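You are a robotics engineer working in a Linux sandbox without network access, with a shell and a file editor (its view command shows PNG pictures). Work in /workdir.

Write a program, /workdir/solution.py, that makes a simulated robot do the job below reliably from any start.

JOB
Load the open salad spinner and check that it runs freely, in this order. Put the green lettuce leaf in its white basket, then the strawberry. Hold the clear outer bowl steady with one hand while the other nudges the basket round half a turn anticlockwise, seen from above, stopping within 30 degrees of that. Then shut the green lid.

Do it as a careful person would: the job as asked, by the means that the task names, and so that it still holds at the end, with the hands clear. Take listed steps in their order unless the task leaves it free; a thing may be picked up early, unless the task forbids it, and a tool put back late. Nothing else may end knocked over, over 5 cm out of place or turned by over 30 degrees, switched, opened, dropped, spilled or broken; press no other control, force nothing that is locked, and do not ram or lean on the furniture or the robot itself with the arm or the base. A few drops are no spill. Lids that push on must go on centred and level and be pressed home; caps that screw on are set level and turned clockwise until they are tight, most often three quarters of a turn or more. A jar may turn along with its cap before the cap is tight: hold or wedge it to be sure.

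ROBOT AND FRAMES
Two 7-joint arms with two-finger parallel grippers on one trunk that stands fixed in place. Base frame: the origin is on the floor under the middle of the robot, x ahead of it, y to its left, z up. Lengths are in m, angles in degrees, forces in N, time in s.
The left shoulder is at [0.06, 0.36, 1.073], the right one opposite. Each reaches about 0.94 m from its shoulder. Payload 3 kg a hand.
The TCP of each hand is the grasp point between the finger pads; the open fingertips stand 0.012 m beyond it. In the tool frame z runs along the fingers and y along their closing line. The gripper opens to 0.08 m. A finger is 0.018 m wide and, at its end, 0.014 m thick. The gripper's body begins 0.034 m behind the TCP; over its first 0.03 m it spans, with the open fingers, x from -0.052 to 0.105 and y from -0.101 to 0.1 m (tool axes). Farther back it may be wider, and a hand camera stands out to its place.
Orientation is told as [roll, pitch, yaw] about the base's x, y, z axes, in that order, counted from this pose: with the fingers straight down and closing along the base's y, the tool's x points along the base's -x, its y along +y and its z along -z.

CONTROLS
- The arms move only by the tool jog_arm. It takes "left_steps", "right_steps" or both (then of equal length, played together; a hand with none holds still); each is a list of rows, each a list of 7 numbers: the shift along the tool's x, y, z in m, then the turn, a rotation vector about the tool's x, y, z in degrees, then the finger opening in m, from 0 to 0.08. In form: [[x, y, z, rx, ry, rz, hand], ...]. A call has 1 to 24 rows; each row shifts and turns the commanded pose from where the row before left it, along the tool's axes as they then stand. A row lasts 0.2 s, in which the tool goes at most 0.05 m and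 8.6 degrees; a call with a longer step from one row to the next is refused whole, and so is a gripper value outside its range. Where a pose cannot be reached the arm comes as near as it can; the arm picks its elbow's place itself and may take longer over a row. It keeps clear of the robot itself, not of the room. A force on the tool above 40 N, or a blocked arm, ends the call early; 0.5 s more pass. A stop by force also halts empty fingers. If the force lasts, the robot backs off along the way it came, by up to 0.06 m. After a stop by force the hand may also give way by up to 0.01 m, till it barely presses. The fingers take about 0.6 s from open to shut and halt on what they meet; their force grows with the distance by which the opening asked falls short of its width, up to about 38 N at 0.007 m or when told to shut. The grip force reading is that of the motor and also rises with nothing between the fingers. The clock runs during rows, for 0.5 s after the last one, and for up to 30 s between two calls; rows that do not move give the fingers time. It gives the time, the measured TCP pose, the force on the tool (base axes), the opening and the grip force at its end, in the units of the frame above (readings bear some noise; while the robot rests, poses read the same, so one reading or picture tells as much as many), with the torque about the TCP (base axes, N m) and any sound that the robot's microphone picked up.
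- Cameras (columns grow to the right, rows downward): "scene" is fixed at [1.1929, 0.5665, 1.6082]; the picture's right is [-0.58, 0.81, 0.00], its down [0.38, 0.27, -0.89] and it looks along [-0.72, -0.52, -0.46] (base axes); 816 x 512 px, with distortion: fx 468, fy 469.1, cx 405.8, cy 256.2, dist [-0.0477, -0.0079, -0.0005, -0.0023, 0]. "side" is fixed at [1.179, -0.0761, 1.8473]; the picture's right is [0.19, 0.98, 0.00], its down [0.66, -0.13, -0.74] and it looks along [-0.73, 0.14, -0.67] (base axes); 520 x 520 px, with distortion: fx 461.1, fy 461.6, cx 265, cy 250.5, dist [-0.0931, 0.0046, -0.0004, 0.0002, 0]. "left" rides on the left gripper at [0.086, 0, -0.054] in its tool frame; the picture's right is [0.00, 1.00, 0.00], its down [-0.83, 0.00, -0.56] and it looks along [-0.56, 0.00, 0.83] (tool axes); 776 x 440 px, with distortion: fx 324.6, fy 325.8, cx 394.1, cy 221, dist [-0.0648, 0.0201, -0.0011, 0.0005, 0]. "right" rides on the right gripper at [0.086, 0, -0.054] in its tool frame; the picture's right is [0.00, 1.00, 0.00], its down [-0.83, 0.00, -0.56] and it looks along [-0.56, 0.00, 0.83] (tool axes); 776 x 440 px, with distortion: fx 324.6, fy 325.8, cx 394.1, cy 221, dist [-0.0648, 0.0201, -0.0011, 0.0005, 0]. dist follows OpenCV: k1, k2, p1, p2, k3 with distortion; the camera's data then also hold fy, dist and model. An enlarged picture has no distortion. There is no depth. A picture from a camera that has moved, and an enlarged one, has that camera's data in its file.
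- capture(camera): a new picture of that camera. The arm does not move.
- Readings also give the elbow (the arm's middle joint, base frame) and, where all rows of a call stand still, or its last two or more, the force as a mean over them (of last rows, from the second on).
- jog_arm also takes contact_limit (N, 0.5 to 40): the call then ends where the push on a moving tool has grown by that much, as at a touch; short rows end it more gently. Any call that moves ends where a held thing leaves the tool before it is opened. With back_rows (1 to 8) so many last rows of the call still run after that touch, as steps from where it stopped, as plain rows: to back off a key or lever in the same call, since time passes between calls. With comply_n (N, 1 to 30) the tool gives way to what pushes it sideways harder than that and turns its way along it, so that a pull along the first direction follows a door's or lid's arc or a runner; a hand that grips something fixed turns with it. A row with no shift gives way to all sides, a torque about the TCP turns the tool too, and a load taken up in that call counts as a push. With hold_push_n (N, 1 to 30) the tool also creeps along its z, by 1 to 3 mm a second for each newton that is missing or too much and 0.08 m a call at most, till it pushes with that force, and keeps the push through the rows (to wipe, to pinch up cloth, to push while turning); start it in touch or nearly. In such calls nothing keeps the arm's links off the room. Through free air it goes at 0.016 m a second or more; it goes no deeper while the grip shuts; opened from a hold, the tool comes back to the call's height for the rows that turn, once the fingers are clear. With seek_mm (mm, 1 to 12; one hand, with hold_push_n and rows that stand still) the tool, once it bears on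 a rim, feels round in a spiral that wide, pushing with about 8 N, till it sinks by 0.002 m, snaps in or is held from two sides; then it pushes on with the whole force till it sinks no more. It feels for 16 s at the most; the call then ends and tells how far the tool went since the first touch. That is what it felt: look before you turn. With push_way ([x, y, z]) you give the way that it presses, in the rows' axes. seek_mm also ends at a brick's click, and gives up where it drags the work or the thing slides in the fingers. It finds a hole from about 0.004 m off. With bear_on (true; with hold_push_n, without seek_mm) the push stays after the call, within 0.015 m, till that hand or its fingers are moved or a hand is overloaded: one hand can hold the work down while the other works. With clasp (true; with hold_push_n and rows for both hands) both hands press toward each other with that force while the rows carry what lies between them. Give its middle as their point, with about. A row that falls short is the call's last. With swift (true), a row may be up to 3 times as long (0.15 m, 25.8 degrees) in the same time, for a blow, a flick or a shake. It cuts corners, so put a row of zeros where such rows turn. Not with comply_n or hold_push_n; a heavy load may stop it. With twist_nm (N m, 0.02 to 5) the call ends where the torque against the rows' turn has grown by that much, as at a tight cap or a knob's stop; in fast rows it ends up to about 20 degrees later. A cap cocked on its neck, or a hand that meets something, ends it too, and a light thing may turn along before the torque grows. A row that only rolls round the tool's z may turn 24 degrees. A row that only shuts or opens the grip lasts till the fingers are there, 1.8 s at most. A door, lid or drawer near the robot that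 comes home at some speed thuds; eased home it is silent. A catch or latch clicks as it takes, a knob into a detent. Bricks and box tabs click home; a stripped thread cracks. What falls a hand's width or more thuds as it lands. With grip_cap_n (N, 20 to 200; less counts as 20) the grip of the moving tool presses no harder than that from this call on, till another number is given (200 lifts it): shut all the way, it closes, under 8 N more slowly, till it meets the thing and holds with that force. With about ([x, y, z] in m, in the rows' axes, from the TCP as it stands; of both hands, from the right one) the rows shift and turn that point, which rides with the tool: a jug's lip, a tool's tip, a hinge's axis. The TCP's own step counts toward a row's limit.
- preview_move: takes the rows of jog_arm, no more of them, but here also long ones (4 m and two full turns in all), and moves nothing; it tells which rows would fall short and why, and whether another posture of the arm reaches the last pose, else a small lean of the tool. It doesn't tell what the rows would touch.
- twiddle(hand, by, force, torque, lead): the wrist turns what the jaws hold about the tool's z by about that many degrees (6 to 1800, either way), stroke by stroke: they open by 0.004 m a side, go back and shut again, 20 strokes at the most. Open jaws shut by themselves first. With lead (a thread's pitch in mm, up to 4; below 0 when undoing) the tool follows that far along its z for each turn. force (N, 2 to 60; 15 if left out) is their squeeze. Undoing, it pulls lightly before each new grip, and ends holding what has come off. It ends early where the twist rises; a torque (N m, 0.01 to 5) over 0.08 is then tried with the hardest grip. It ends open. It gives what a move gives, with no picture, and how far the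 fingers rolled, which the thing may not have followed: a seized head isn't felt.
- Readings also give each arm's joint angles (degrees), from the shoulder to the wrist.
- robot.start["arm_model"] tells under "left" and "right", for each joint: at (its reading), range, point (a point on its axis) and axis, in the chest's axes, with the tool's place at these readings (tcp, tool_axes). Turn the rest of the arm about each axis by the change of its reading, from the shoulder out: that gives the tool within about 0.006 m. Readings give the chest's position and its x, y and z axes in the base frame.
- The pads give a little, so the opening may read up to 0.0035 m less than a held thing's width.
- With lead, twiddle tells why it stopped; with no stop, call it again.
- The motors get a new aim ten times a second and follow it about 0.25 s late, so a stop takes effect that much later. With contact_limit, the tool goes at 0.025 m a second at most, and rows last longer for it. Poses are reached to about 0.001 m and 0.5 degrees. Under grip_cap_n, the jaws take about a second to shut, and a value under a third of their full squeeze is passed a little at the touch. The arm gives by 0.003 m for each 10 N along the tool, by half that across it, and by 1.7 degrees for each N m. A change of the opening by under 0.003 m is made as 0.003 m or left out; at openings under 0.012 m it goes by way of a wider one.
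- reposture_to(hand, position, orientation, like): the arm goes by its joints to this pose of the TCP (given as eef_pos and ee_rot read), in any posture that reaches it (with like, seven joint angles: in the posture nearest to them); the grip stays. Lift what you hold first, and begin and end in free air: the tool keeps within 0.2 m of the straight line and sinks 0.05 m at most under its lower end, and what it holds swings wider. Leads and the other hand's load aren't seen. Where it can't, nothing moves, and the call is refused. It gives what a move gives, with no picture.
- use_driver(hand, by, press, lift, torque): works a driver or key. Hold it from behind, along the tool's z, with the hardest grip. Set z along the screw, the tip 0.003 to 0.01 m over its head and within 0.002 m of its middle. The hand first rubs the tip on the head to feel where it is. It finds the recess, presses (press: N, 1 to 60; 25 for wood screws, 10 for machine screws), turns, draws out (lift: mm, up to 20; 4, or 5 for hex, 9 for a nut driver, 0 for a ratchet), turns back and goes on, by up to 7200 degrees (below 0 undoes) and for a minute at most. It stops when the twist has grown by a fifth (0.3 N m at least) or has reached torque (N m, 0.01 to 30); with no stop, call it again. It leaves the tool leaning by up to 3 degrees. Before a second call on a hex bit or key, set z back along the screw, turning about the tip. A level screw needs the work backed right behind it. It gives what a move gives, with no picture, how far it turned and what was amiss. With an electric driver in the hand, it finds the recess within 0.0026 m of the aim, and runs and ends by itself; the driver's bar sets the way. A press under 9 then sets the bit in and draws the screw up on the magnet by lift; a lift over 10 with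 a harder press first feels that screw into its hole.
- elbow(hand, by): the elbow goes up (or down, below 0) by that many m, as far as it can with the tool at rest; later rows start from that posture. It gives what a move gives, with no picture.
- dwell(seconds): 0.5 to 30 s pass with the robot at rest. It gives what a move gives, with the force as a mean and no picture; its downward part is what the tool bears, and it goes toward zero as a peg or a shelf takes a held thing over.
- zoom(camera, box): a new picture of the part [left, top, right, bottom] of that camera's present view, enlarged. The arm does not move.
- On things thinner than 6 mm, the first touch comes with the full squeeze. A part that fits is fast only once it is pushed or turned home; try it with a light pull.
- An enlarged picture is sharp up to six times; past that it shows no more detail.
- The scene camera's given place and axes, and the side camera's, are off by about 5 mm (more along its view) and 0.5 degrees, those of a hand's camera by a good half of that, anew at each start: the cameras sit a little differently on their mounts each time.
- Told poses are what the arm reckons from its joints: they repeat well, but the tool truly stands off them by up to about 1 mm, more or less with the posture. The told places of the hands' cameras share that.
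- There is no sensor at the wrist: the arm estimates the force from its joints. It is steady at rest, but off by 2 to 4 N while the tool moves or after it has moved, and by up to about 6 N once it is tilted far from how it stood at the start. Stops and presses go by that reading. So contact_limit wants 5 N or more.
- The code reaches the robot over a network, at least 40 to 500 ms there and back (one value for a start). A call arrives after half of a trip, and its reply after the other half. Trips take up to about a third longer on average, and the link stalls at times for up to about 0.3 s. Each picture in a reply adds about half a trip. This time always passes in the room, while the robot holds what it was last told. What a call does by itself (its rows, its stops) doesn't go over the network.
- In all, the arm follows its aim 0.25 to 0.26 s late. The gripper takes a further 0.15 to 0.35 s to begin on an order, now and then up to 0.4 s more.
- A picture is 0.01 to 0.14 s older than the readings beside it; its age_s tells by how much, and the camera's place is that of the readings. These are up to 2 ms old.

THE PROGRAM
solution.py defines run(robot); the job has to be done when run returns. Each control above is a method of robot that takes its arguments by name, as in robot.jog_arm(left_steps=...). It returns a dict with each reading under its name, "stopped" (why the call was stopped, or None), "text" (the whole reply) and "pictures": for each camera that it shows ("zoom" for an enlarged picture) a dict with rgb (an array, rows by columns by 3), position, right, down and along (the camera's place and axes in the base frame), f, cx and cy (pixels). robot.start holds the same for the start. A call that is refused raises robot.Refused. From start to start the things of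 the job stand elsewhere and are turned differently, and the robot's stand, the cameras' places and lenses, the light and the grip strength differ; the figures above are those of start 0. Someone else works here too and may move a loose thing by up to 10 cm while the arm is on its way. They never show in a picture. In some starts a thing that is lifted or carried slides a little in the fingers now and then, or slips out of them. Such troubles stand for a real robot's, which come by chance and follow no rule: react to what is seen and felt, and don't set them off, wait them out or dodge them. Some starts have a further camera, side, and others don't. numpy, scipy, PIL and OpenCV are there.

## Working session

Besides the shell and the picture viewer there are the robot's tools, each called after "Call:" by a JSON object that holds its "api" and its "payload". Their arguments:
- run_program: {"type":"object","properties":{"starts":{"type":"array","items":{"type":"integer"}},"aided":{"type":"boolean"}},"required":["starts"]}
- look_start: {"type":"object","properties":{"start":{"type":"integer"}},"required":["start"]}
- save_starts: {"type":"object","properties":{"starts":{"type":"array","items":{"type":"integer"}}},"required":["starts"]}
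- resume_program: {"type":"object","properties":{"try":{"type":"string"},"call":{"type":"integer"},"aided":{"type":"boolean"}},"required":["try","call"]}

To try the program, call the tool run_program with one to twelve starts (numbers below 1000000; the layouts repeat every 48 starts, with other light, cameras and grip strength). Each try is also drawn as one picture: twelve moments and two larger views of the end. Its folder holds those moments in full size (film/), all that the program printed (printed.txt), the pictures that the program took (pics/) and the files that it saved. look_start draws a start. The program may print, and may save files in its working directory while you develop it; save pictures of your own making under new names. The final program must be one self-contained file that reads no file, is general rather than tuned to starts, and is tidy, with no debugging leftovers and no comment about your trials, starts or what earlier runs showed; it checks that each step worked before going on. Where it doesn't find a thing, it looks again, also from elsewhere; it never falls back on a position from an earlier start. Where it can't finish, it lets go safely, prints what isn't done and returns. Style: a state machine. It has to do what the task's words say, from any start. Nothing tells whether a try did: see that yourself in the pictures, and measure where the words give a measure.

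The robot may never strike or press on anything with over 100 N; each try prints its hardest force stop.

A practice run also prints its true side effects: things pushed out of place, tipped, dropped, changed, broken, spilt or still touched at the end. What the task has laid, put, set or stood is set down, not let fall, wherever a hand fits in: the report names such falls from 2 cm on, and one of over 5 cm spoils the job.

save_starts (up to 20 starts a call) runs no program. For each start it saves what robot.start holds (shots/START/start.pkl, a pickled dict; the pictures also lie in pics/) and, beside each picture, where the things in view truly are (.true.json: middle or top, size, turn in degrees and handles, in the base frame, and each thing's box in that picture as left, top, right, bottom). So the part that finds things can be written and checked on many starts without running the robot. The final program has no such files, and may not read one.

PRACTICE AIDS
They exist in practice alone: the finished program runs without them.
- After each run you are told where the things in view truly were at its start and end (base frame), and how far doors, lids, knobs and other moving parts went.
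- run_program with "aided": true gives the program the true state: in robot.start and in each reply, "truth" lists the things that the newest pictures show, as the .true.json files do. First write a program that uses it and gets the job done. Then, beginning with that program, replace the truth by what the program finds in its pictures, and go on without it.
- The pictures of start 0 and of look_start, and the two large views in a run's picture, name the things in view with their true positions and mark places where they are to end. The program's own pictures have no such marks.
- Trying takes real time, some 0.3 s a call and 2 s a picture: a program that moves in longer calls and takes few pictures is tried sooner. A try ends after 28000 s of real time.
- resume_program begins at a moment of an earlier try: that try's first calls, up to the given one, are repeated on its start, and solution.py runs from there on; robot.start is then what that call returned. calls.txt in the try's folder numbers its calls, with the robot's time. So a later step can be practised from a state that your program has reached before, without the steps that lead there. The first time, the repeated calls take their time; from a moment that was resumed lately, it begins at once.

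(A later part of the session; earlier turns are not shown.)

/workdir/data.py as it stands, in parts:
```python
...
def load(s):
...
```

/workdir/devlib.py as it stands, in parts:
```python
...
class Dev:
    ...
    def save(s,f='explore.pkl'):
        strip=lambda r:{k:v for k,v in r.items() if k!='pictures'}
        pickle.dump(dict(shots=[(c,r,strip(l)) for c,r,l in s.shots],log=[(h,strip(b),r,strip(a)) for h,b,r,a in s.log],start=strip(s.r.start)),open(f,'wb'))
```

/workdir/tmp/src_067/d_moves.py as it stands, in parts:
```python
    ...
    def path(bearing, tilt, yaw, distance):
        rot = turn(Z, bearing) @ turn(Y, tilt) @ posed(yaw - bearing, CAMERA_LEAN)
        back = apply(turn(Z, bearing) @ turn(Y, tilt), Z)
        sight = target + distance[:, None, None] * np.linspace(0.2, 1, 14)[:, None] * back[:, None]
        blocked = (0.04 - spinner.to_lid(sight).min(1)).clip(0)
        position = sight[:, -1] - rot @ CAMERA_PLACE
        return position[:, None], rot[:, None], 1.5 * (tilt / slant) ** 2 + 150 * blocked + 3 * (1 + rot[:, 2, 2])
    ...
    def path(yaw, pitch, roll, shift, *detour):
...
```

Call:
{"api": "run_program", "payload": {"starts": [1114,1141,1147,1120,1123,1108,1131,1134,1144,1138,1112,1143]}}

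```text
start 1114: the program ran to its end; ended at 388 s after 172 calls; force stops 0; side effects: none; picture: runs/078_start1114/film.png
truly, at the start (base frame, m): lettuce leaf middle [0.553, -0.31, 0.904], turned 113.0 degrees; salad spinner basket top [0.649, -0.029, 0.916], turned 38.0 degrees; strawberry middle [0.518, 0.229, 0.914], turned 103.0 degrees; salad spinner middle [0.644, -0.023, 0.964], turned 38.0 degrees; salad spinner basket middle [0.649, -0.029, 0.947], turned to -0.0 degrees (shut 0.0, open 360.0); salad spinner lid middle [0.542, 0.107, 1.158], turned to 105.0 degrees (shut 0.0, open 105.0); salad spinner crank middle [0.52, 0.135, 1.103], turned to -0.0 degrees (shut 0.0, open 360.0)
truly, at the end (base frame, m): lettuce leaf middle [0.687, -0.014, 0.92], turned -160.0 degrees; salad spinner middle [0.644, -0.026, 0.964], turned 38.0 degrees; salad spinner basket middle [0.648, -0.032, 0.947], turned to 181.4 degrees (shut 0.0, open 360.0); salad spinner lid middle [0.649, -0.033, 1.029], turned to -0.0 degrees (shut 0.0, open 105.0)
truly, parts that move: salad spinner basket turns from 0 (shut) to 360 (open) degrees: -0 at the start, -0.1 to -0 on the way, -0.1 at the end; salad spinner lid turns from 0 (shut) to 105 (open) degrees: 105 at the start, -0 to 105 on the way, -0 at the end; salad spinner crank turns from 0 (shut) to 360 (open) degrees: -0 at the start, -0.1 to -0 on the way, -0.1 at the end; cutlery top drawer slides from 0 (shut) to 380 (open) mm: 0 at the start, 0 to 0 on the way, 0 at the end; salad spinner basket turns from 0 (shut) to 360 (open) degrees: -0.1 at the start, -0.1 to 181.8 on the way, 181.7 at the end; salad spinner basket turns from 0 (shut) to 360 (open) degrees: -0.1 at the start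, -0.1 to 181.7 on the way, 181.7 at the end; salad spinner basket turns from 0 (shut) to 360 (open) degrees: 181.4 at the start, 181.4 to 181.4 on the way, 181.4 at the end; salad spinner basket turns from 0 (shut) to 360 (open) degrees: 181.4 at the start, 181.4 to 181.4 on the way, 181.4 at the end
The job is done.

start 1141: the program ran to its end; ended at 297 s after 153 calls; force stops 0; side effects: none; picture: runs/078_start1141/film.png
truly, at the start (base frame, m): lettuce leaf middle [0.597, -0.357, 0.904], turned 132.0 degrees; salad spinner basket top [0.694, -0.115, 0.916], turned 179.0 degrees; strawberry middle [0.833, 0.346, 0.914], turned -141.0 degrees; salad spinner middle [0.694, -0.123, 0.964], turned 179.0 degrees; salad spinner basket middle [0.694, -0.115, 0.947], turned to -0.0 degrees (shut 0.0, open 360.0); salad spinner lid middle [0.69, -0.288, 1.158], turned to 105.0 degrees (shut 0.0, open 105.0); salad spinner crank middle [0.69, -0.324, 1.103], turned to -0.0 degrees (shut 0.0, open 360.0)
truly, at the end (base frame, m): lettuce leaf middle [0.792, -0.221, 0.925], turned 18.0 degrees; salad spinner middle [0.768, -0.219, 0.969], turned -153.0 degrees; salad spinner basket middle [0.764, -0.213, 0.952], turned to 155.7 degrees (shut 0.0, open 360.0); salad spinner lid middle [0.765, -0.208, 1.033], turned to 0.0 degrees (shut 0.0, open 105.0)
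truly, parts that move: salad spinner basket turns from 0 (shut) to 360 (open) degrees: -0 at the start, -0.2 to -0 on the way, -0.2 at the end; salad spinner lid turns from 0 (shut) to 105 (open) degrees: 105 at the start, 0 to 105 on the way, 0 at the end; salad spinner crank turns from 0 (shut) to 360 (open) degrees: -0 at the start, -75.6 to -0 on the way, -24.4 at the end; cutlery top drawer slides from 0 (shut) to 380 (open) mm: 0 at the start, 0 to 0 on the way, 0 at the end; soda maker vent button slides from 0 (shut) to 3 (open) mm: -0 at the start, -0 to -0 on the way, -0 at the end; cutlery second drawer slides from 0 (shut) to 380 (open) mm: 0 at the start, 0 to 0 on the way, 0 at the end; salad spinner basket turns from 0 (shut) to 360 (open) degrees: -0.2 at the start, -0.2 to -0.2 on the way, -0.2 at the end; salad spinner basket turns from 0 (shut) to 360 (open) degrees: -0.2 at the start, -0.4 to 181 on the way, 181 at the end
The job is done.

start 1147: the program ran to its end; ended at 345 s after 170 calls; force stops 0; side effects: none; picture: runs/078_start1147/film.png
truly, at the start (base frame, m): lettuce leaf middle [0.782, -0.343, 0.904], turned 15.0 degrees; salad spinner basket top [0.655, 0.086, 0.916], turned -135.0 degrees; strawberry middle [0.811, 0.306, 0.914], turned 47.0 degrees; salad spinner middle [0.66, 0.081, 0.964], turned -135.0 degrees; salad spinner basket middle [0.655, 0.086, 0.947], turned to -0.0 degrees (shut 0.0, open 360.0); salad spinner lid middle [0.778, -0.036, 1.158], turned to 105.0 degrees (shut 0.0, open 105.0)
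truly, at the end (base frame, m): salad spinner basket top [0.651, 0.087, 0.916], turned 41.0 degrees; strawberry middle [0.669, 0.107, 0.93], turned -151.0 degrees; salad spinner middle [0.657, 0.082, 0.964], turned -133.0 degrees; salad spinner basket middle [0.651, 0.087, 0.947], turned to 174.8 degrees (shut 0.0, open 360.0); salad spinner lid middle [0.65, 0.089, 1.029], turned to -0.0 degrees (shut 0.0, open 105.0)
truly, parts that move: salad spinner basket turns from 0 (shut) to 360 (open) degrees: -0 at the start, -0 to 174.7 on the way, 174.7 at the end; salad spinner lid turns from 0 (shut) to 105 (open) degrees: 105 at the start, -0 to 105 on the way, -0 at the end; salad spinner crank turns from 0 (shut) to 360 (open) degrees: -0 at the start, -0 to 0.2 on the way, 0.2 at the end; cutlery top drawer slides from 0 (shut) to 380 (open) mm: 0 at the start, 0 to 0 on the way, 0 at the end; salad spinner basket turns from 0 (shut) to 360 (open) degrees: 0 at the start, 0 to 0 on the way, -0 at the end; salad spinner basket turns from 0 (shut) to 360 (open) degrees: -0.1 at the start, -0.1 to 28.7 on the way, 28.7 at the end; salad spinner basket turns from 0 (shut) to 360 (open) degrees: -0.5 at the start, -0.5 to 174.9 on the way, 174.8 at the end; bottle capper ram slides from -2 (shut) to 54 (open) mm: -0 at the start, -0 to -0 on the way, -0 at the end
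pick: the lettuce leaf has been moved
The job is done.

start 1120: the program ran to its end; ended at 312 s after 161 calls; force stops 0; side effects: none; picture: runs/078_start1120/film.png
truly, at the start (base frame, m): lettuce leaf middle [0.56, -0.193, 0.904], turned 109.0 degrees; salad spinner basket top [0.625, 0.033, 0.916], turned -71.0 degrees; strawberry middle [0.754, 0.445, 0.914], turned -116.0 degrees; salad spinner middle [0.632, 0.035, 0.964], turned -71.0 degrees; salad spinner basket middle [0.625, 0.033, 0.947], turned to -0.0 degrees (shut 0.0, open 360.0); salad spinner lid middle [0.788, 0.09, 1.158], turned to 105.0 degrees (shut 0.0, open 105.0)
truly, at the end (base frame, m): lettuce leaf middle [0.605, -0.008, 0.92], turned -106.0 degrees; salad spinner middle [0.626, 0.033, 0.964], turned -71.0 degrees; salad spinner basket middle [0.619, 0.031, 0.947], turned to 176.9 degrees (shut 0.0, open 360.0); salad spinner lid middle [0.617, 0.03, 1.029], turned to -0.0 degrees (shut 0.0, open 105.0)
truly, parts that move: salad spinner basket turns from 0 (shut) to 360 (open) degrees: -0 at the start, -0 to -0 on the way, -0 at the end; salad spinner lid turns from 0 (shut) to 105 (open) degrees: 105 at the start, 0 to 105 on the way, -0 at the end; basin cupboard left door turns from 0 (shut) to 102 (open) degrees: 0 at the start, 0 to 0 on the way, 0 at the end; cutlery top drawer slides from 0 (shut) to 380 (open) mm: 0 at the start, 0 to 0 on the way, 0 at the end; cutlery second drawer slides from 0 (shut) to 380 (open) mm: 0 at the start, 0 to 0 on the way, 0 at the end; salad spinner basket turns from 0 (shut) to 360 (open) degrees: -0 at the start, -0.2 to 178 on the way, 177.5 at the end; salad spinner basket turns from 0 (shut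) to 360 (open) degrees: 177.8 at the start, 177.8 to 177.8 on the way, 177.8 at the end; soda maker locking bolt slides from 0 (shut) to 22 (open) mm: 0 at the start, 0 to 0 on the way, 0 at the end
pick: the lettuce leaf has been moved
The job is done.

start 1123: the program ran to its end; ended at 366 s after 174 calls; force stops 0; side effects: spinner tipped; spinner on the floor; strawberry on the floor; spinner was pushed out of place; picture: runs/078_start1123/film.png
truly, at the start (base frame, m): lettuce leaf middle [0.727, -0.334, 0.904], turned -152.0 degrees; salad spinner basket top [0.703, -0.113, 0.916], turned 81.0 degrees; strawberry middle [0.887, 0.343, 0.914], turned -41.0 degrees; salad spinner middle [0.696, -0.112, 0.964], turned 81.0 degrees; salad spinner basket middle [0.703, -0.113, 0.947], turned to -0.0 degrees (shut 0.0, open 360.0); salad spinner lid middle [0.532, -0.085, 1.158], turned to 105.0 degrees (shut 0.0, open 105.0); salad spinner crank middle [0.497, -0.079, 1.103], turned to 0.0 degrees (shut 0.0, open 360.0)
truly, at the end (base frame, m): lettuce leaf middle [0.377, 0.202, 0.038], turned 74.0 degrees; salad spinner middle [0.368, 0.223, 0.107], turned 12.0 degrees; salad spinner basket middle [0.375, 0.206, 0.11], turned to 215.1 degrees (shut 0.0, open 360.0); salad spinner lid middle [0.367, 0.32, 0.127], turned to 14.4 degrees (shut 0.0, open 105.0); food dehydrator heat dial middle [0.21, 0.766, 1.137], turned to 0.0 degrees (shut 0.0, open 180.0)
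truly, parts that move: salad spinner basket turns from 0 (shut) to 360 (open) degrees: -0 at the start, -0 to 0.1 on the way, 0.1 at the end; salad spinner lid turns from 0 (shut) to 105 (open) degrees: 105 at the start, 0 to 105 on the way, 14.4 at the end; salad spinner crank turns from 0 (shut) to 360 (open) degrees: 0 at the start, -13.8 to 44.4 on the way, -12.9 at the end; food dehydrator heat dial turns from 0 (shut) to 180 (open) degrees: 0 at the start, 0 to 0 on the way, 0 at the end; cutlery top drawer slides from 0 (shut) to 380 (open) mm: 0 at the start, 0 to 0 on the way, 0 at the end; food dehydrator door turns from 0 (shut) to 110 (open) degrees: 0 at the start, 0 to 0 on the way, 0 at the end; butter churn paddle turns from 0 (shut) to 360 (open) degrees: 0 at the start, 0 to 0 on the way, 0 at the end; butter churn crank turns from 0 (shut) to 360 (open) degrees: 0 at the start, 0 to 0 on the way, 0 at the end
The job is done.

start 1108: the program ran to its end; ended at 351 s after 195 calls; force stops 0; side effects: none; picture: runs/078_start1108/film.png
truly, at the start (base frame, m): lettuce leaf middle [0.766, -0.307, 0.904], turned 139.0 degrees; salad spinner basket top [0.681, 0.028, 0.916], turned 81.0 degrees; strawberry middle [0.588, 0.299, 0.914], turned -34.0 degrees; salad spinner middle [0.674, 0.029, 0.964], turned 81.0 degrees; salad spinner basket middle [0.681, 0.028, 0.947], turned to -0.0 degrees (shut 0.0, open 360.0); salad spinner lid middle [0.51, 0.054, 1.158], turned to 105.0 degrees (shut 0.0, open 105.0); salad spinner crank middle [0.475, 0.059, 1.103], turned to -0.0 degrees (shut 0.0, open 360.0)
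truly, at the end (base frame, m): lettuce leaf middle [0.709, -0.005, 0.92], turned -50.0 degrees; strawberry middle [0.681, 0.085, 0.929], turned -178.0 degrees; salad spinner middle [0.674, 0.03, 0.964], turned 80.0 degrees; salad spinner basket middle [0.682, 0.028, 0.947], turned to 180.7 degrees (shut 0.0, open 360.0); salad spinner lid middle [0.684, 0.028, 1.029], turned to -0.0 degrees (shut 0.0, open 105.0)
truly, parts that move: salad spinner basket turns from 0 (shut) to 360 (open) degrees: -0 at the start, -0.2 to 180.7 on the way, 180.7 at the end; salad spinner lid turns from 0 (shut) to 105 (open) degrees: 105 at the start, -0 to 105 on the way, -0 at the end; salad spinner crank turns from 0 (shut) to 360 (open) degrees: -0 at the start, -0 to 0.1 on the way, 0.1 at the end; cutlery top drawer slides from 0 (shut) to 380 (open) mm: 0 at the start, 0 to 0 on the way, 0 at the end; food dehydrator heat dial turns from 0 (shut) to 180 (open) degrees: 0 at the start, 0 to 0 on the way, 0 at the end; food dehydrator door turns from 0 (shut) to 110 (open) degrees: 0 at the start, 0 to 0 on the way, 0 at the end; salad spinner basket turns from 0 (shut) to 360 (open) degrees: 0.3 at the start, 0 to 60.4 on the way, 60.4 at the end; salad spinner basket turns from 0 (shut) to 360 (open) degrees: 90.4 at the start, 90.3 to 180.5 on the way, 180.5 at the end
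pick: the strawberry is not where it was
The job is done.

start 1131: the program ran to its end; ended at 359 s after 218 calls; force stops 0; side effects: none; picture: runs/078_start1131/film.png
truly, at the start (base frame, m): lettuce leaf middle [0.679, -0.363, 0.904], turned 71.0 degrees; salad spinner basket top [0.624, 0.117, 0.916], turned -130.0 degrees; strawberry middle [0.525, 0.399, 0.914], turned -95.0 degrees; salad spinner middle [0.63, 0.112, 0.964], turned -130.0 degrees; salad spinner basket middle [0.624, 0.117, 0.947], turned to -0.0 degrees (shut 0.0, open 360.0); salad spinner lid middle [0.755, 0.005, 1.158], turned to 105.0 degrees (shut 0.0, open 105.0)
truly, at the end (base frame, m): strawberry middle [0.66, 0.164, 0.929], turned 90.0 degrees; salad spinner middle [0.628, 0.117, 0.964], turned -130.0 degrees; salad spinner basket middle [0.622, 0.122, 0.947], turned to 179.0 degrees (shut 0.0, open 360.0); salad spinner lid middle [0.621, 0.123, 1.029], turned to -0.0 degrees (shut 0.0, open 105.0)
truly, parts that move: salad spinner basket turns from 0 (shut) to 360 (open) degrees: -0 at the start, -0 to 0.1 on the way, 0.1 at the end; salad spinner lid turns from 0 (shut) to 105 (open) degrees: 105 at the start, -0 to 105 on the way, -0 at the end; salad spinner crank turns from 0 (shut) to 360 (open) degrees: -0 at the start, -0.2 to -0 on the way, -0.2 at the end; basin cupboard right door turns from 0 (shut) to 102 (open) degrees: 0 at the start, 0 to 0 on the way, 0 at the end; cutlery top drawer slides from 0 (shut) to 380 (open) mm: 0 at the start, 0 to 0 on the way, 0 at the end; cutlery second drawer slides from 0 (shut) to 380 (open) mm: 0 at the start, 0 to 0 on the way, 0 at the end; salad spinner basket turns from 0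 (shut) to 360 (open) degrees: 0.1 at the start, 0 to 179.3 on the way, 179.1 at the end; bottle capper ram slides from -2 (shut) to 54 (open) mm: -0 at the start, -0 to -0 on the way, -0 at the end
pick: the lettuce leaf has been moved
pick: the lettuce leaf has slipped out
The job is done.

start 1134: the program ran to its end; ended at 498 s after 262 calls; force stops 0; side effects: none; picture: runs/078_start1134/film.png
truly, at the start (base frame, m): lettuce leaf middle [0.79, -0.352, 0.904], turned -174.0 degrees; salad spinner basket top [0.626, -0.126, 0.916], turned -177.0 degrees; strawberry middle [0.661, 0.288, 0.914], turned 158.0 degrees; salad spinner middle [0.626, -0.133, 0.964], turned -177.0 degrees; salad spinner basket middle [0.626, -0.126, 0.947], turned to 0.0 degrees (shut 0.0, open 360.0); salad spinner lid middle [0.634, -0.298, 1.158], turned to 105.0 degrees (shut 0.0, open 105.0); salad spinner crank middle [0.636, -0.334, 1.103], turned to 0.0 degrees (shut 0.0, open 360.0)
truly, at the end (base frame, m): lettuce leaf middle [0.615, -0.084, 0.92], turned 110.0 degrees; salad spinner basket top [0.626, -0.125, 0.916], turned 2.0 degrees; strawberry middle [0.608, -0.151, 0.93], turned 65.0 degrees; salad spinner middle [0.627, -0.132, 0.964], turned -177.0 degrees; salad spinner basket middle [0.626, -0.125, 0.947], turned to 178.7 degrees (shut 0.0, open 360.0); salad spinner lid middle [0.626, -0.123, 1.029], turned to -0.0 degrees (shut 0.0, open 105.0); food dehydrator heat dial middle [0.16, 0.816, 1.137], turned to 0.0 degrees (shut 0.0, open 180.0)
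truly, parts that move: salad spinner basket turns from 0 (shut) to 360 (open) degrees: 0 at the start, 0 to 0 on the way, -0 at the end; salad spinner lid turns from 0 (shut) to 105 (open) degrees: 105 at the start, -0 to 105 on the way, -0 at the end; salad spinner crank turns from 0 (shut) to 360 (open) degrees: 0 at the start, 0 to 0.2 on the way, 0.2 at the end; food dehydrator heat dial turns from 0 (shut) to 180 (open) degrees: 0 at the start, 0 to 0 on the way, 0 at the end; citrus press ram slides from -2 (shut) to 64 (open) mm: -0 at the start, -0 to -0 on the way, -0 at the end; bottle capper ram slides from -2 (shut) to 54 (open) mm: -0 at the start, -0 to -0 on the way, -0 at the end; cutlery top drawer slides from 0 (shut) to 380 (open) mm: 0 at the start, 0 to 0 on the way, 0 at the end; cutlery second drawer slides from 0 (shut) to 380 (open) mm: 0 at the start, 0 to 0 on the way, 0 at the end
pick: the lettuce leaf seems out of reach
pick: stopped in row 2 (right hand): the force on the tool changed by as much as was asked; the commanded pose now lies on the row's line, as far along as the tool got
pick: the lettuce leaf seems out of reach
pick: the lettuce leaf seems out of reach
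pick: the lettuce leaf seems out of reach
pick: the lettuce leaf seems out of reach
The job is done.

start 1144: the program ran to its end; ended at 338 s after 172 calls; force stops 0; side effects: none; picture: runs/078_start1144/film.png
truly, at the start (base frame, m): lettuce leaf middle [0.722, -0.305, 0.904], turned -170.0 degrees; salad spinner basket top [0.658, 0.098, 0.916], turned 176.0 degrees; strawberry middle [0.602, 0.386, 0.914], turned 0.0 degrees; salad spinner middle [0.658, 0.091, 0.964], turned 176.0 degrees; salad spinner basket middle [0.658, 0.098, 0.947], turned to 0.0 degrees (shut 0.0, open 360.0); salad spinner lid middle [0.647, -0.074, 1.158], turned to 105.0 degrees (shut 0.0, open 105.0); salad spinner crank middle [0.644, -0.11, 1.103], turned to -0.0 degrees (shut 0.0, open 360.0)
truly, at the end (base frame, m): lettuce leaf middle [0.616, 0.101, 0.92], turned -6.0 degrees; strawberry middle [0.679, 0.133, 0.93], turned -135.0 degrees; salad spinner middle [0.658, 0.097, 0.964], turned 175.0 degrees; salad spinner basket middle [0.659, 0.104, 0.947], turned to 182.4 degrees (shut 0.0, open 360.0); salad spinner lid middle [0.659, 0.106, 1.029], turned to -0.0 degrees (shut 0.0, open 105.0)
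truly, parts that move: salad spinner basket turns from 0 (shut) to 360 (open) degrees: 0 at the start, 0 to 0 on the way, -0 at the end; salad spinner lid turns from 0 (shut) to 105 (open) degrees: 105 at the start, -0 to 105 on the way, -0 at the end; salad spinner crank turns from 0 (shut) to 360 (open) degrees: -0 at the start, -0.1 to 0.2 on the way, 0.2 at the end; cutlery top drawer slides from 0 (shut) to 380 (open) mm: 0 at the start, 0 to 0 on the way, 0 at the end; salad spinner basket turns from 0 (shut) to 360 (open) degrees: -0 at the start, -0.2 to 181.8 on the way, 181.8 at the end; salad spinner basket turns from 0 (shut) to 360 (open) degrees: 182.2 at the start, 182.2 to 182.2 on the way, 182.2 at the end; salad spinner basket turns from 0 (shut) to 360 (open) degrees: 182.4 at the start, 182.4 to 182.4 on the way, 182.4 at the end; salad spinner basket turns from 0 (shut) to 360 (open) degrees: 182.4 at the start, 182.4 to 182.4 on the way, 182.4 at the end
The job is done.

start 1138: the program ran to its end; ended at 286 s after 152 calls; force stops 0; side effects: none; picture: runs/078_start1138/film.png
truly, at the start (base frame, m): lettuce leaf middle [0.562, -0.228, 0.904], turned 118.0 degrees; salad spinner basket top [0.629, -0.013, 0.916], turned 98.0 degrees; strawberry middle [0.836, 0.24, 0.914], turned 38.0 degrees; salad spinner middle [0.622, -0.014, 0.964], turned 98.0 degrees; salad spinner basket middle [0.629, -0.013, 0.947], turned to -0.0 degrees (shut 0.0, open 360.0); salad spinner lid middle [0.458, -0.035, 1.158], turned to 105.0 degrees (shut 0.0, open 105.0); salad spinner crank middle [0.422, -0.04, 1.103], turned to -0.0 degrees (shut 0.0, open 360.0)
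truly, at the end (base frame, m): lettuce leaf middle [0.669, 0.01, 0.92], turned 43.0 degrees; strawberry middle [0.66, -0.032, 0.93], turned -46.0 degrees; salad spinner middle [0.625, -0.014, 0.964], turned 98.0 degrees; salad spinner basket middle [0.632, -0.013, 0.947], turned to 181.5 degrees (shut 0.0, open 360.0); salad spinner lid middle [0.634, -0.012, 1.029], turned to -0.0 degrees (shut 0.0, open 105.0); food dehydrator heat dial middle [0.16, 0.866, 1.137], turned to 0.0 degrees (shut 0.0, open 180.0)
truly, parts that move: salad spinner basket turns from 0 (shut) to 360 (open) degrees: -0 at the start, -0.1 to -0 on the way, -0.1 at the end; salad spinner lid turns from 0 (shut) to 105 (open) degrees: 105 at the start, -0 to 105 on the way, -0 at the end; salad spinner crank turns from 0 (shut) to 360 (open) degrees: -0 at the start, -0.1 to 0.1 on the way, -0.1 at the end; food dehydrator heat dial turns from 0 (shut) to 180 (open) degrees: 0 at the start, 0 to 0 on the way, 0 at the end; cutlery top drawer slides from 0 (shut) to 380 (open) mm: 0 at the start, 0 to 0 on the way, 0 at the end; salad spinner basket turns from 0 (shut) to 360 (open) degrees: -0.1 at the start, -0.1 to 181.6 on the way, 181.5 at the end; salad spinner basket turns from 0 (shut) to 360 (open) degrees: 181.5 at the start, 181.5 to 181.5 on the way, 181.5 at the end; salad spinner basket turns from 0 (shut) to 360 (open) degrees: 181.5 at the start, 181.5 to 181.5 on the way, 181.5 at the end
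pick: the right arm took another posture
The job is done.

start 1112: the program ran to its end; ended at 319 s after 163 calls; force stops 0; side effects: none; picture: runs/078_start1112/film.png
truly, at the start (base frame, m): lettuce leaf middle [0.557, -0.333, 0.904], turned 147.0 degrees; salad spinner basket top [0.669, 0.039, 0.916], turned 169.0 degrees; strawberry middle [0.623, 0.523, 0.914], turned 170.0 degrees; salad spinner middle [0.668, 0.032, 0.964], turned 169.0 degrees; salad spinner basket middle [0.669, 0.039, 0.947], turned to -0.0 degrees (shut 0.0, open 360.0); salad spinner lid middle [0.637, -0.131, 1.158], turned to 105.0 degrees (shut 0.0, open 105.0)
truly, at the end (base frame, m): lettuce leaf middle [0.632, 0.044, 0.92], turned 0.0 degrees; strawberry middle [0.705, 0.04, 0.93], turned -169.0 degrees; salad spinner middle [0.671, 0.04, 0.964], turned 170.0 degrees; salad spinner basket middle [0.672, 0.047, 0.947], turned to 182.9 degrees (shut 0.0, open 360.0); salad spinner lid middle [0.672, 0.049, 1.029], turned to -0.0 degrees (shut 0.0, open 105.0)
truly, parts that move: salad spinner basket turns from 0 (shut) to 360 (open) degrees: -0 at the start, -0 to 0.1 on the way, 0 at the end; salad spinner lid turns from 0 (shut) to 105 (open) degrees: 105 at the start, -0 to 105 on the way, -0 at the end; salad spinner crank turns from 0 (shut) to 360 (open) degrees: -0 at the start, -0 to 0.4 on the way, 0.4 at the end; cutlery top drawer slides from 0 (shut) to 380 (open) mm: 0 at the start, 0 to 0 on the way, 0 at the end; food dehydrator heat dial turns from 0 (shut) to 180 (open) degrees: 0 at the start, 0 to 0 on the way, 0 at the end; food dehydrator door turns from 0 (shut) to 110 (open) degrees: 0 at the start, 0 to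 0 on the way, 0 at the end; salad spinner basket turns from 0 (shut) to 360 (open) degrees: -0.1 at the start, -0.1 to 182.7 on the way, 182.7 at the end; salad spinner basket turns from 0 (shut) to 360 (open) degrees: -0.1 at the start, -0.1 to 183.1 on the way, 182.9 at the end
The job is done.

start 1143: the program ran to its end; ended at 464 s after 250 calls; force stops 0; side effects: none; picture: runs/078_start1143/film.png
truly, at the start (base frame, m): lettuce leaf middle [0.789, -0.348, 0.904], turned -27.0 degrees; salad spinner basket top [0.727, 0.013, 0.916], turned 117.0 degrees; strawberry middle [0.804, 0.339, 0.914], turned -51.0 degrees; salad spinner middle [0.72, 0.01, 0.964], turned 117.0 degrees; salad spinner basket middle [0.727, 0.013, 0.947], turned to -0.0 degrees (shut 0.0, open 360.0); salad spinner lid middle [0.572, -0.064, 1.158], turned to 105.0 degrees (shut 0.0, open 105.0); salad spinner crank middle [0.54, -0.08, 1.103], turned to -0.0 degrees (shut 0.0, open 360.0)
truly, at the end (base frame, m): lettuce leaf middle [0.696, 0.007, 0.92], turned 175.0 degrees; salad spinner basket top [0.731, 0.011, 0.916], turned -66.0 degrees; salad spinner middle [0.724, 0.008, 0.964], turned 113.0 degrees; salad spinner basket middle [0.731, 0.011, 0.947], turned to 180.9 degrees (shut 0.0, open 360.0); salad spinner lid middle [0.732, 0.012, 1.029], turned to -0.0 degrees (shut 0.0, open 105.0)
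truly, parts that move: salad spinner basket turns from 0 (shut) to 360 (open) degrees: -0 at the start, -0 to 0.1 on the way, 0.1 at the end; salad spinner lid turns from 0 (shut) to 105 (open) degrees: 105 at the start, -0 to 105 on the way, -0 at the end; salad spinner crank turns from 0 (shut) to 360 (open) degrees: -0 at the start, -0.1 to -0 on the way, -0 at the end; cutlery top drawer slides from 0 (shut) to 380 (open) mm: 0 at the start, 0 to 0 on the way, 0 at the end; salad spinner basket turns from 0 (shut) to 360 (open) degrees: 0.1 at the start, 0.1 to 0.1 on the way, 0.1 at the end; salad spinner basket turns from 0 (shut) to 360 (open) degrees: 0.1 at the start, 0.1 to 120.5 on the way, 120.5 at the end; salad spinner basket turns from 0 (shut) to 360 (open) degrees: 0 at the start, 0 to 180.7 on the way, 180.7 at the end; salad spinner basket turns from 0 (shut) to 360 (open) degrees: 181.1 at the start, 181.1 to 181.1 on the way, 181.1 at the end
place: the lettuce leaf has slipped out
place: stopped in row 8 (right hand): the force on the tool changed by as much as was asked; the commanded pose now lies on the row's line, as far along as the tool got
The job is done.
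```

View /workdir/runs/078_start1123/film.png

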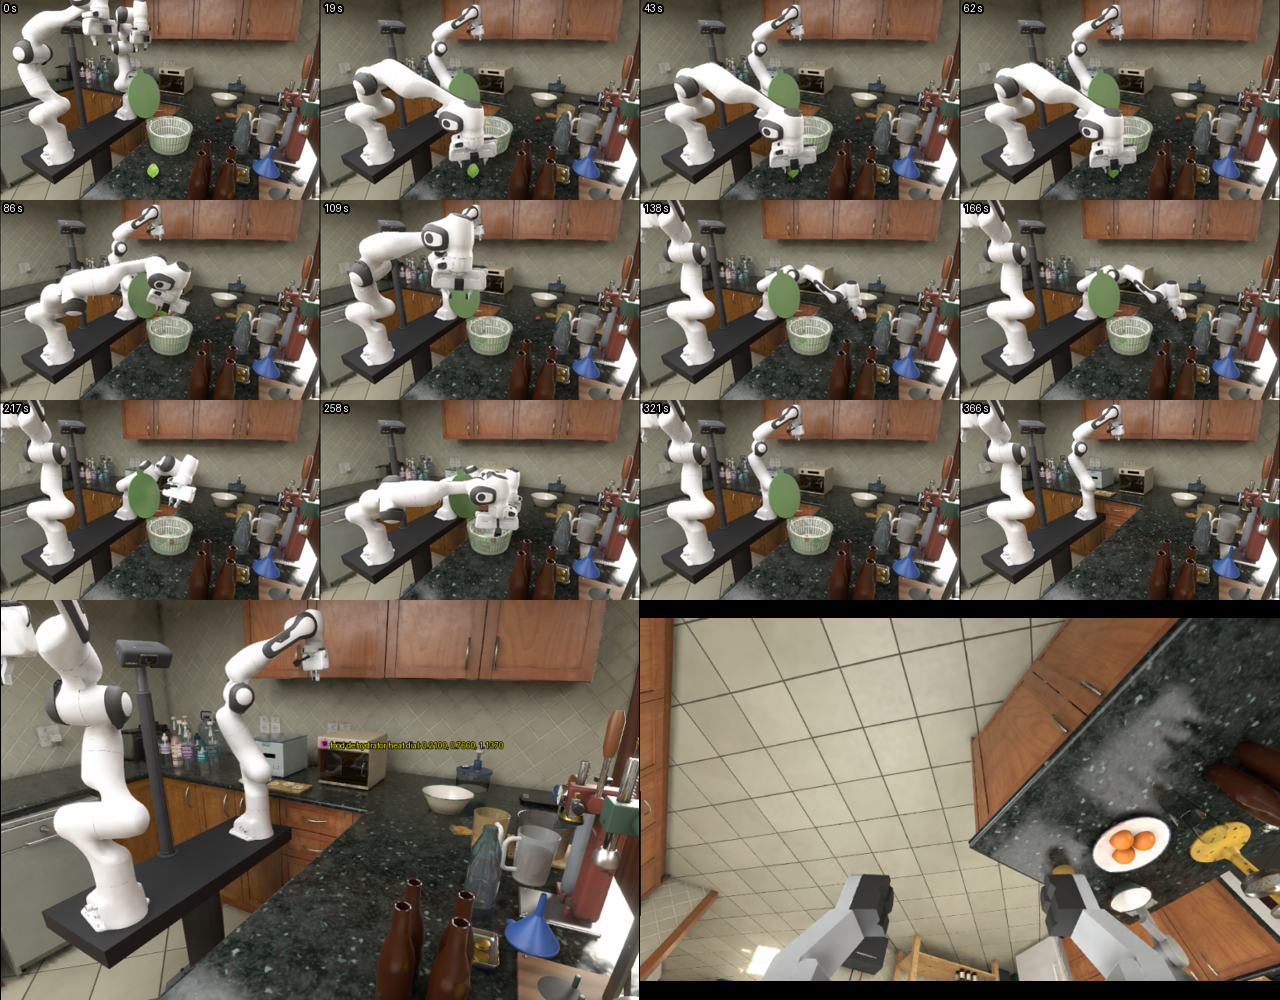

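View /workdir/runs/078_start1141/film.png

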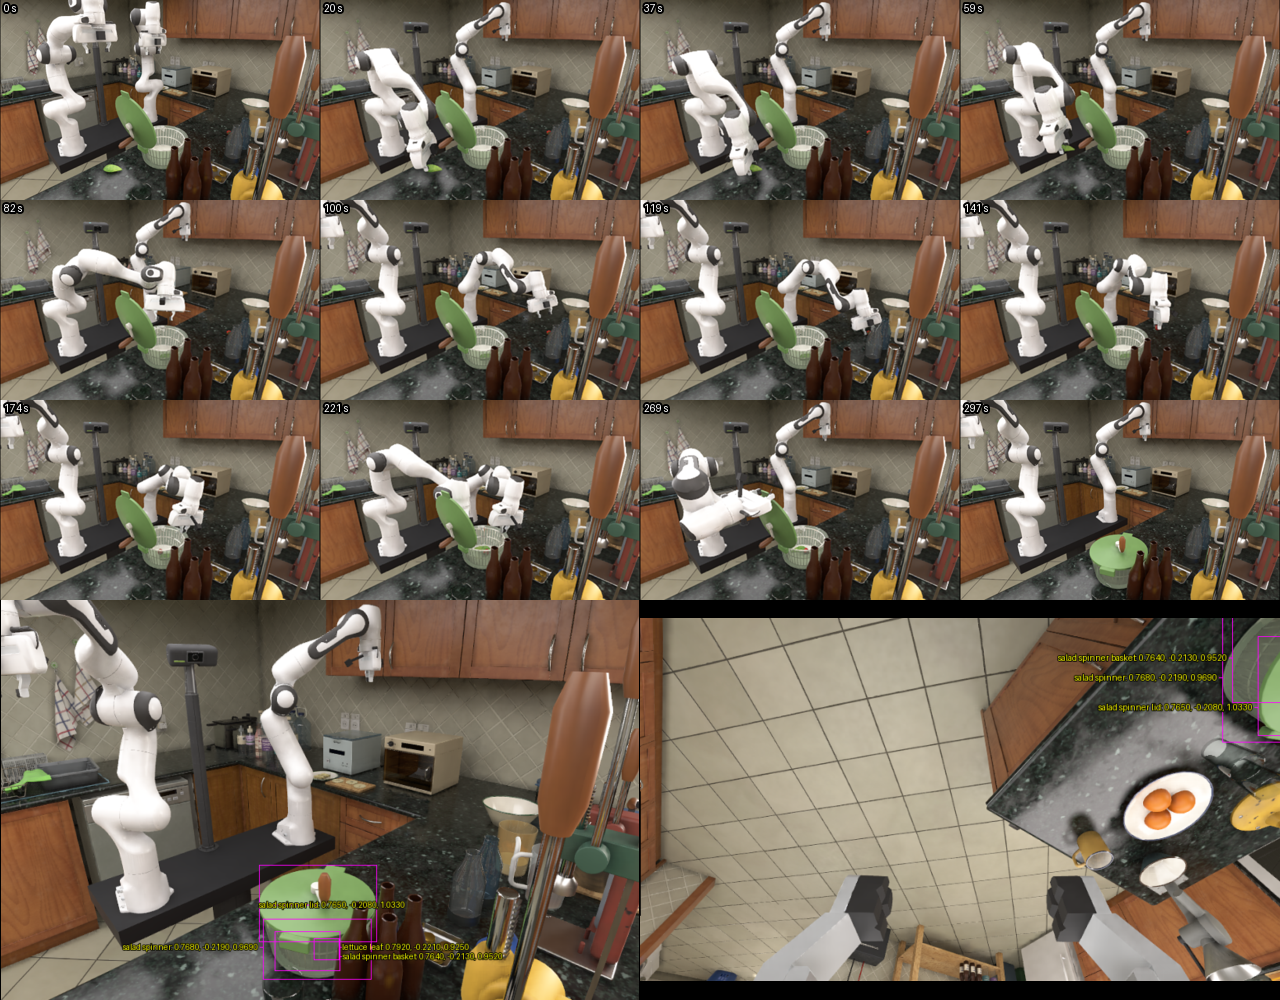

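```bash
cd /workdir; for n in 1123 1141; do echo == $n; tail -42 runs/078_start$n/calls.txt | tr '\n' ';'; echo; python - <<E
import glob,json,numpy as np
for f in sorted(glob.glob('runs/078_start$n/pics/*.json'))[-9:]:
    p=json.load(open(f)); print(f[-16:], np.round(p['position'],3), np.round(p['along'],2))
E
done; sed -n '/^def route/,/^def posed/p' solution.py; sed -n '/^def looking/,/^def grasping/p' solution.py; sed -n '/^def shutting/,/^def degrees_between/p' solution.py
```

```text
== 1123
133 269.3 s jog_arm;134 272.5 s jog_arm;135 273.8 s jog_arm;136 276.5 s jog_arm;137 279.7 s jog_arm;138 281.0 s jog_arm;139 283.7 s jog_arm;140 287.0 s jog_arm;141 288.2 s jog_arm;142 291.1 s jog_arm;143 293.1 s reposture_to;144 294.9 s reposture_to;145 296.8 s reposture_to;146 298.5 s jog_arm;147 300.6 s jog_arm;148 304.2 s reposture_to;149 304.5 s capture;150 313.8 s reposture_to;151 315.9 s reposture_to;152 318.6 s reposture_to;153 320.7 s jog_arm;154 322.8 s reposture_to;155 324.7 s reposture_to;156 325.1 s capture;157 328.8 s jog_arm;158 330.9 s jog_arm;159 332.8 s jog_arm;160 338.5 s jog_arm;161 342.8 s jog_arm;162 346.2 s jog_arm;163 347.9 s jog_arm;164 349.7 s jog_arm;165 350.1 s capture;166 350.7 s capture;167 351.2 s capture;168 351.8 s capture;169 355.3 s reposture_to;170 358.1 s reposture_to;171 358.5 s capture;172 360.9 s reposture_to;173 363.7 s reposture_to;174 365.6 s reposture_to;
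cs/138_left.json [ 0.684 -0.117  1.222] [ 0.06  0.01 -1.  ]
cs/142_left.json [0.679 0.059 1.143] [ 0.48 -0.4  -0.78]
cs/183_left.json [ 0.68  -0.124  1.252] [ 0.07  0.04 -1.  ]
s/191_right.json [ 0.382 -0.068  1.374] [ 0.78 -0.05 -0.62]
s/201_scene.json [ 1.044 -0.867  1.45 ] [-0.43  0.84 -0.33]
cs/202_side.json [1.227 0.516 1.777] [-0.56 -0.52 -0.65]
cs/203_left.json [0.188 0.543 1.52 ] [ 0.33  0.47 -0.82]
s/204_right.json [ 0.738 -0.124  1.144] [ 0.69 -0.03 -0.72]
s/207_right.json [ 0.746 -0.196  1.45 ] [-0.09  0.2  -0.98]
== 1141
112 208.5 s jog_arm;113 209.5 s jog_arm;114 211.9 s jog_arm;115 214.9 s jog_arm;116 215.9 s jog_arm;117 218.4 s jog_arm;118 221.3 s jog_arm;119 222.6 s jog_arm;120 225.0 s jog_arm;121 228.0 s jog_arm;122 229.0 s jog_arm;123 231.9 s jog_arm;124 233.9 s reposture_to;125 235.5 s reposture_to;126 237.0 s reposture_to;127 238.4 s jog_arm;128 240.2 s jog_arm;129 242.2 s reposture_to;130 242.4 s capture;131 254.1 s reposture_to;132 256.6 s reposture_to;133 259.1 s reposture_to;134 261.2 s jog_arm;135 263.3 s reposture_to;136 265.2 s reposture_to;137 265.4 s capture;138 268.7 s jog_arm;139 270.5 s jog_arm;140 272.4 s jog_arm;141 277.9 s jog_arm;142 281.7 s jog_arm;143 286.0 s jog_arm;144 287.7 s jog_arm;145 289.1 s jog_arm;146 289.2 s capture;147 289.5 s capture;148 289.7 s capture;149 290.1 s capture;150 292.2 s reposture_to;151 292.4 s capture;152 294.8 s reposture_to;153 297.0 s reposture_to;
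cs/114_left.json [ 0.738 -0.131  1.334] [-0.1   0.04 -0.99]
cs/119_left.json [0.826 0.    1.144] [-0.62  0.01 -0.78]
cs/160_left.json [ 0.726 -0.152  1.334] [-0.07  0.09 -0.99]
s/168_right.json [ 0.687 -0.452  1.352] [ 0.02  0.92 -0.38]
s/179_scene.json [ 1.251 -0.691  1.497] [-0.67  0.66 -0.34]
cs/180_side.json [0.439 0.551 1.998] [ 0.28 -0.58 -0.77]
cs/181_left.json [0.188 0.543 1.521] [ 0.33  0.47 -0.82]
s/182_right.json [0.703 0.06  1.168] [-0.01 -0.16 -0.99]
s/184_right.json [ 0.669 -0.041  1.397] [ 0.08 -0.19 -0.98]
def route(world, start, goal, rng, opening, load=()):
    """Postures from start to goal, joined by straight joint moves that keep clear.  None if none is found."""
    arm = world.arm
    ends = np.array([start, goal])
    least = min(0.006, world.judge(ends, opening, load)[0].min() - 0.002)
    places = arm.pose(ends)[0] + 1e-6 * np.eye(2, 3)

    def risk(q):
        room, unease = world.judge(q, opening, load)
        tcp, tool = arm.pose(q)
        cost = unease + 6 * np.exp(-room.clip(0) / 0.015) + 2 * (1 + tool[..., 2, 2])
        if len(load):                 # carry it low, and over the counter between the two ends
            cost = cost + (to_segment(tcp, *places) / 0.1) ** 2
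        return np.where(room >= least, cost, np.inf)

    def cheapest(nodes, joins):
        """The cheapest chain from the first node to the last along these joins, with its price."""
        i, j = np.nonzero(np.triu(joins | joins.T, 1))
        lengths, prices = effort(nodes[j] - nodes[i]), np.zeros(joins.shape)
        for part in np.array_split(np.arange(len(i)), len(i) // 300 + 1):
            counts = (lengths[part] / 0.035).astype(int) + 2
            q = np.vstack([np.linspace(nodes[i[k]], nodes[j[k]], count) for k, count in zip(part, counts)])
            risks = np.add.reduceat(risk(q), np.cumsum(counts) - counts) / counts
            prices[i[part], j[part]] = np.where(np.isfinite(risks), 0.25 + lengths[part] * (1 + risks), 0)
        reached, before = dijkstra(prices, directed=False, indices=len(nodes) - 1, return_predecessors=True)
        chain = [0]
        while before[chain[-1]] >= 0:
            chain.append(before[chain[-1]])
        return nodes[chain], reached[0]

    def shortened(chain):
        """The chain, improved by trying postures near it."""
        for spread in (0.15, 0.08):
            nodes = np.repeat(chain, [1] + [9] * (len(chain) - 2) + [1], 0)
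            loose = np.r_[False, (np.diff(nodes, axis=0) == 0).all(1)]
            nodes[loose] = (nodes[loose] + spread * rng.normal(size=nodes[loose].shape)).clip(arm.low, arm.high)
            stage = np.cumsum(~loose)
            chain, _ = cheapest(nodes, np.isin(stage[:, None] - stage, (1, 2)) | np.outer(~loose, ~loose))
        return chain

    chain, price = cheapest(ends, np.ones((2, 2), bool))
    if price < 0.4 + 2 * effort(goal - start):
        return chain
    for count, spread in ((150, 0.05), (500, 0.13), (800, 0.16), (1200, 0.22)):
        share = rng.uniform(-0.2, 1.2, (count, 1)).clip(0, 1)
        scatter = spread * rng.random((count, 1)) * rng.normal(0, (2, 2, 3, 2, 3, 3, 7), (count, 7))
        aside = spread * np.c_[rng.normal(0, 0.8, (count, 2)), rng.uniform(-0.3, 3, count)]
        nodes = (start + share * (goal - start) + scatter).clip(arm.low, arm.high)
        nodes = arm.reach(nodes, places[0] + share * (places[1] - places[0]) + aside, arm.pose(nodes)[1], 6)[0]
        nodes = np.r_[[start], nodes[np.isfinite(risk(nodes))], [goal]]
        order = np.argsort(np.argsort(effort(nodes[:, None] - nodes)))
        chain, price = cheapest(nodes, order <= np.r_[100, np.full(len(nodes) - 2, 7), 100][:, None])
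        if np.isfinite(price):
            return shortened(chain)
    return None


# ---------------------------------------------------------------- the moves

CAMERA_PLACE = np.array([0.086, 0, -0.0545])
CAMERA_LEAN = rad(34.2)               # of a hand camera's view from the tool's z
ALL_ROUND = (-3.6, 3.6)
STROKE = rad(30)
TAB_GRIP, TAB_RISE = 0.275, 0.003     # where the fingers take the tab: from the hinge, and toward the lid's top


def posed(yaw, pitch=0.0, roll=0.0):
def looking(target, spinner, distances, slant):
    """Aim the hand's camera at a target, with a clear line of sight."""
    def path(bearing, tilt, yaw, distance):
        rot = turn(Z, bearing) @ turn(Y, tilt) @ posed(yaw - bearing, CAMERA_LEAN)
        back = apply(turn(Z, bearing) @ turn(Y, tilt), Z)
        sight = target + distance[:, None, None] * np.linspace(0.2, 1, 14)[:, None] * back[:, None]
        blocked = (0.04 - spinner.to_lid(sight).min(1)).clip(0)
        position = sight[:, -1] - rot @ CAMERA_PLACE
        return position[:, None], rot[:, None], 1.5 * (tilt / slant) ** 2 + 150 * blocked + 3 * (1 + rot[:, 2, 2])
    return Move(path, [ALL_ROUND, (0, slant), ALL_ROUND, distances], 0.08)


def grasping(food, seen, leeway):
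def shutting(spinner, ends):
    """Take the lid's tab by its side edges and lead it down; the pads swivel on it as the hand's angle changes."""
    share = np.r_[0, 0, np.linspace(0, 1, 10), 1]
    backed = np.r_[0.06, 0.03, np.zeros(10), 0.05][:, None]

    def lid(end, *_):
        return spinner.lid + share * (end - spinner.lid)[:, None]

    def path(end, flip, first, middle, last, roll):
        hinge, radial, lateral, top = spinner.frame(lid(end))
        swivel = first[:, None] + share * (last - first)[:, None] + 4 * share * (1 - share) * middle[:, None]
        back = np.cos(swivel)[..., None] * top + np.sin(swivel)[..., None] * radial
        closing = np.where(flip > 0, 1, -1)[:, None, None] * lateral + 0 * back
        rots = np.stack([np.cross(back, closing), closing, -back], -1) @ turn(X, roll)[:, None]
        cost = (10 * (end - ends[0]) + 1.0 * (end > ends[0] + 0.01) + 0.3 * np.abs(np.diff(swivel)).sum(1)
                + 50 * (np.abs(swivel - rad(90)).max(1) - rad(125)).clip(0) + (roll / rad(8)) ** 2)
        return hinge + TAB_GRIP * radial + TAB_RISE * top - backed * rots[..., 2], rots, cost
    bounds = [ends, (-1, 1), (-rad(35), rad(215)), (-rad(45), rad(45)), (-rad(35), rad(215)), (-rad(12), rad(12))]
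    return Move(path, bounds, TAB_WIDTH + 0.02, touches="lid", lid=lid)


def resting(arm, outward=55):
    """A high posture, turned by so many degrees to the arm's own side."""
    return rad([arm.senses[0] * arm.side * outward, -25, 0, 82, 0, 122, 0])


# ---------------------------------------------------------------- the robot

JAW_STEP = 0.003                      # the fingers make no smaller steps
SLIP = "held thing left"              # in the reason for a stop; it also comes where a light grip only slackens


def degrees_between(rot, other):
```

```bash
cd /workdir && python - <<'E'
import glob, os
from PIL import Image, ImageDraw
fs=[f'runs/078_start1123/pics/{n}.png' for n in ['191_right','201_scene','202_side','204_right','207_right','183_left']]+[f'runs/078_start1141/pics/{n}.png' for n in ['168_right','179_scene','180_side','182_right','184_right','160_left']]
W,H=620,390
s=Image.new('RGB',(W*3,H*4))
for i,f in enumerate(fs):
    im=Image.open(f).convert('RGB'); im.thumbnail((W,H))
    d=ImageDraw.Draw(im); d.rectangle([0,0,150,12],fill='black'); d.text((2,0),f.split('start')[1][:4]+' '+os.path.basename(f),fill='yellow')
    s.paste(im,(i%3*W,i//3*H))
s.save('tmp/look078.png')
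E
```

```text
(no output)
```

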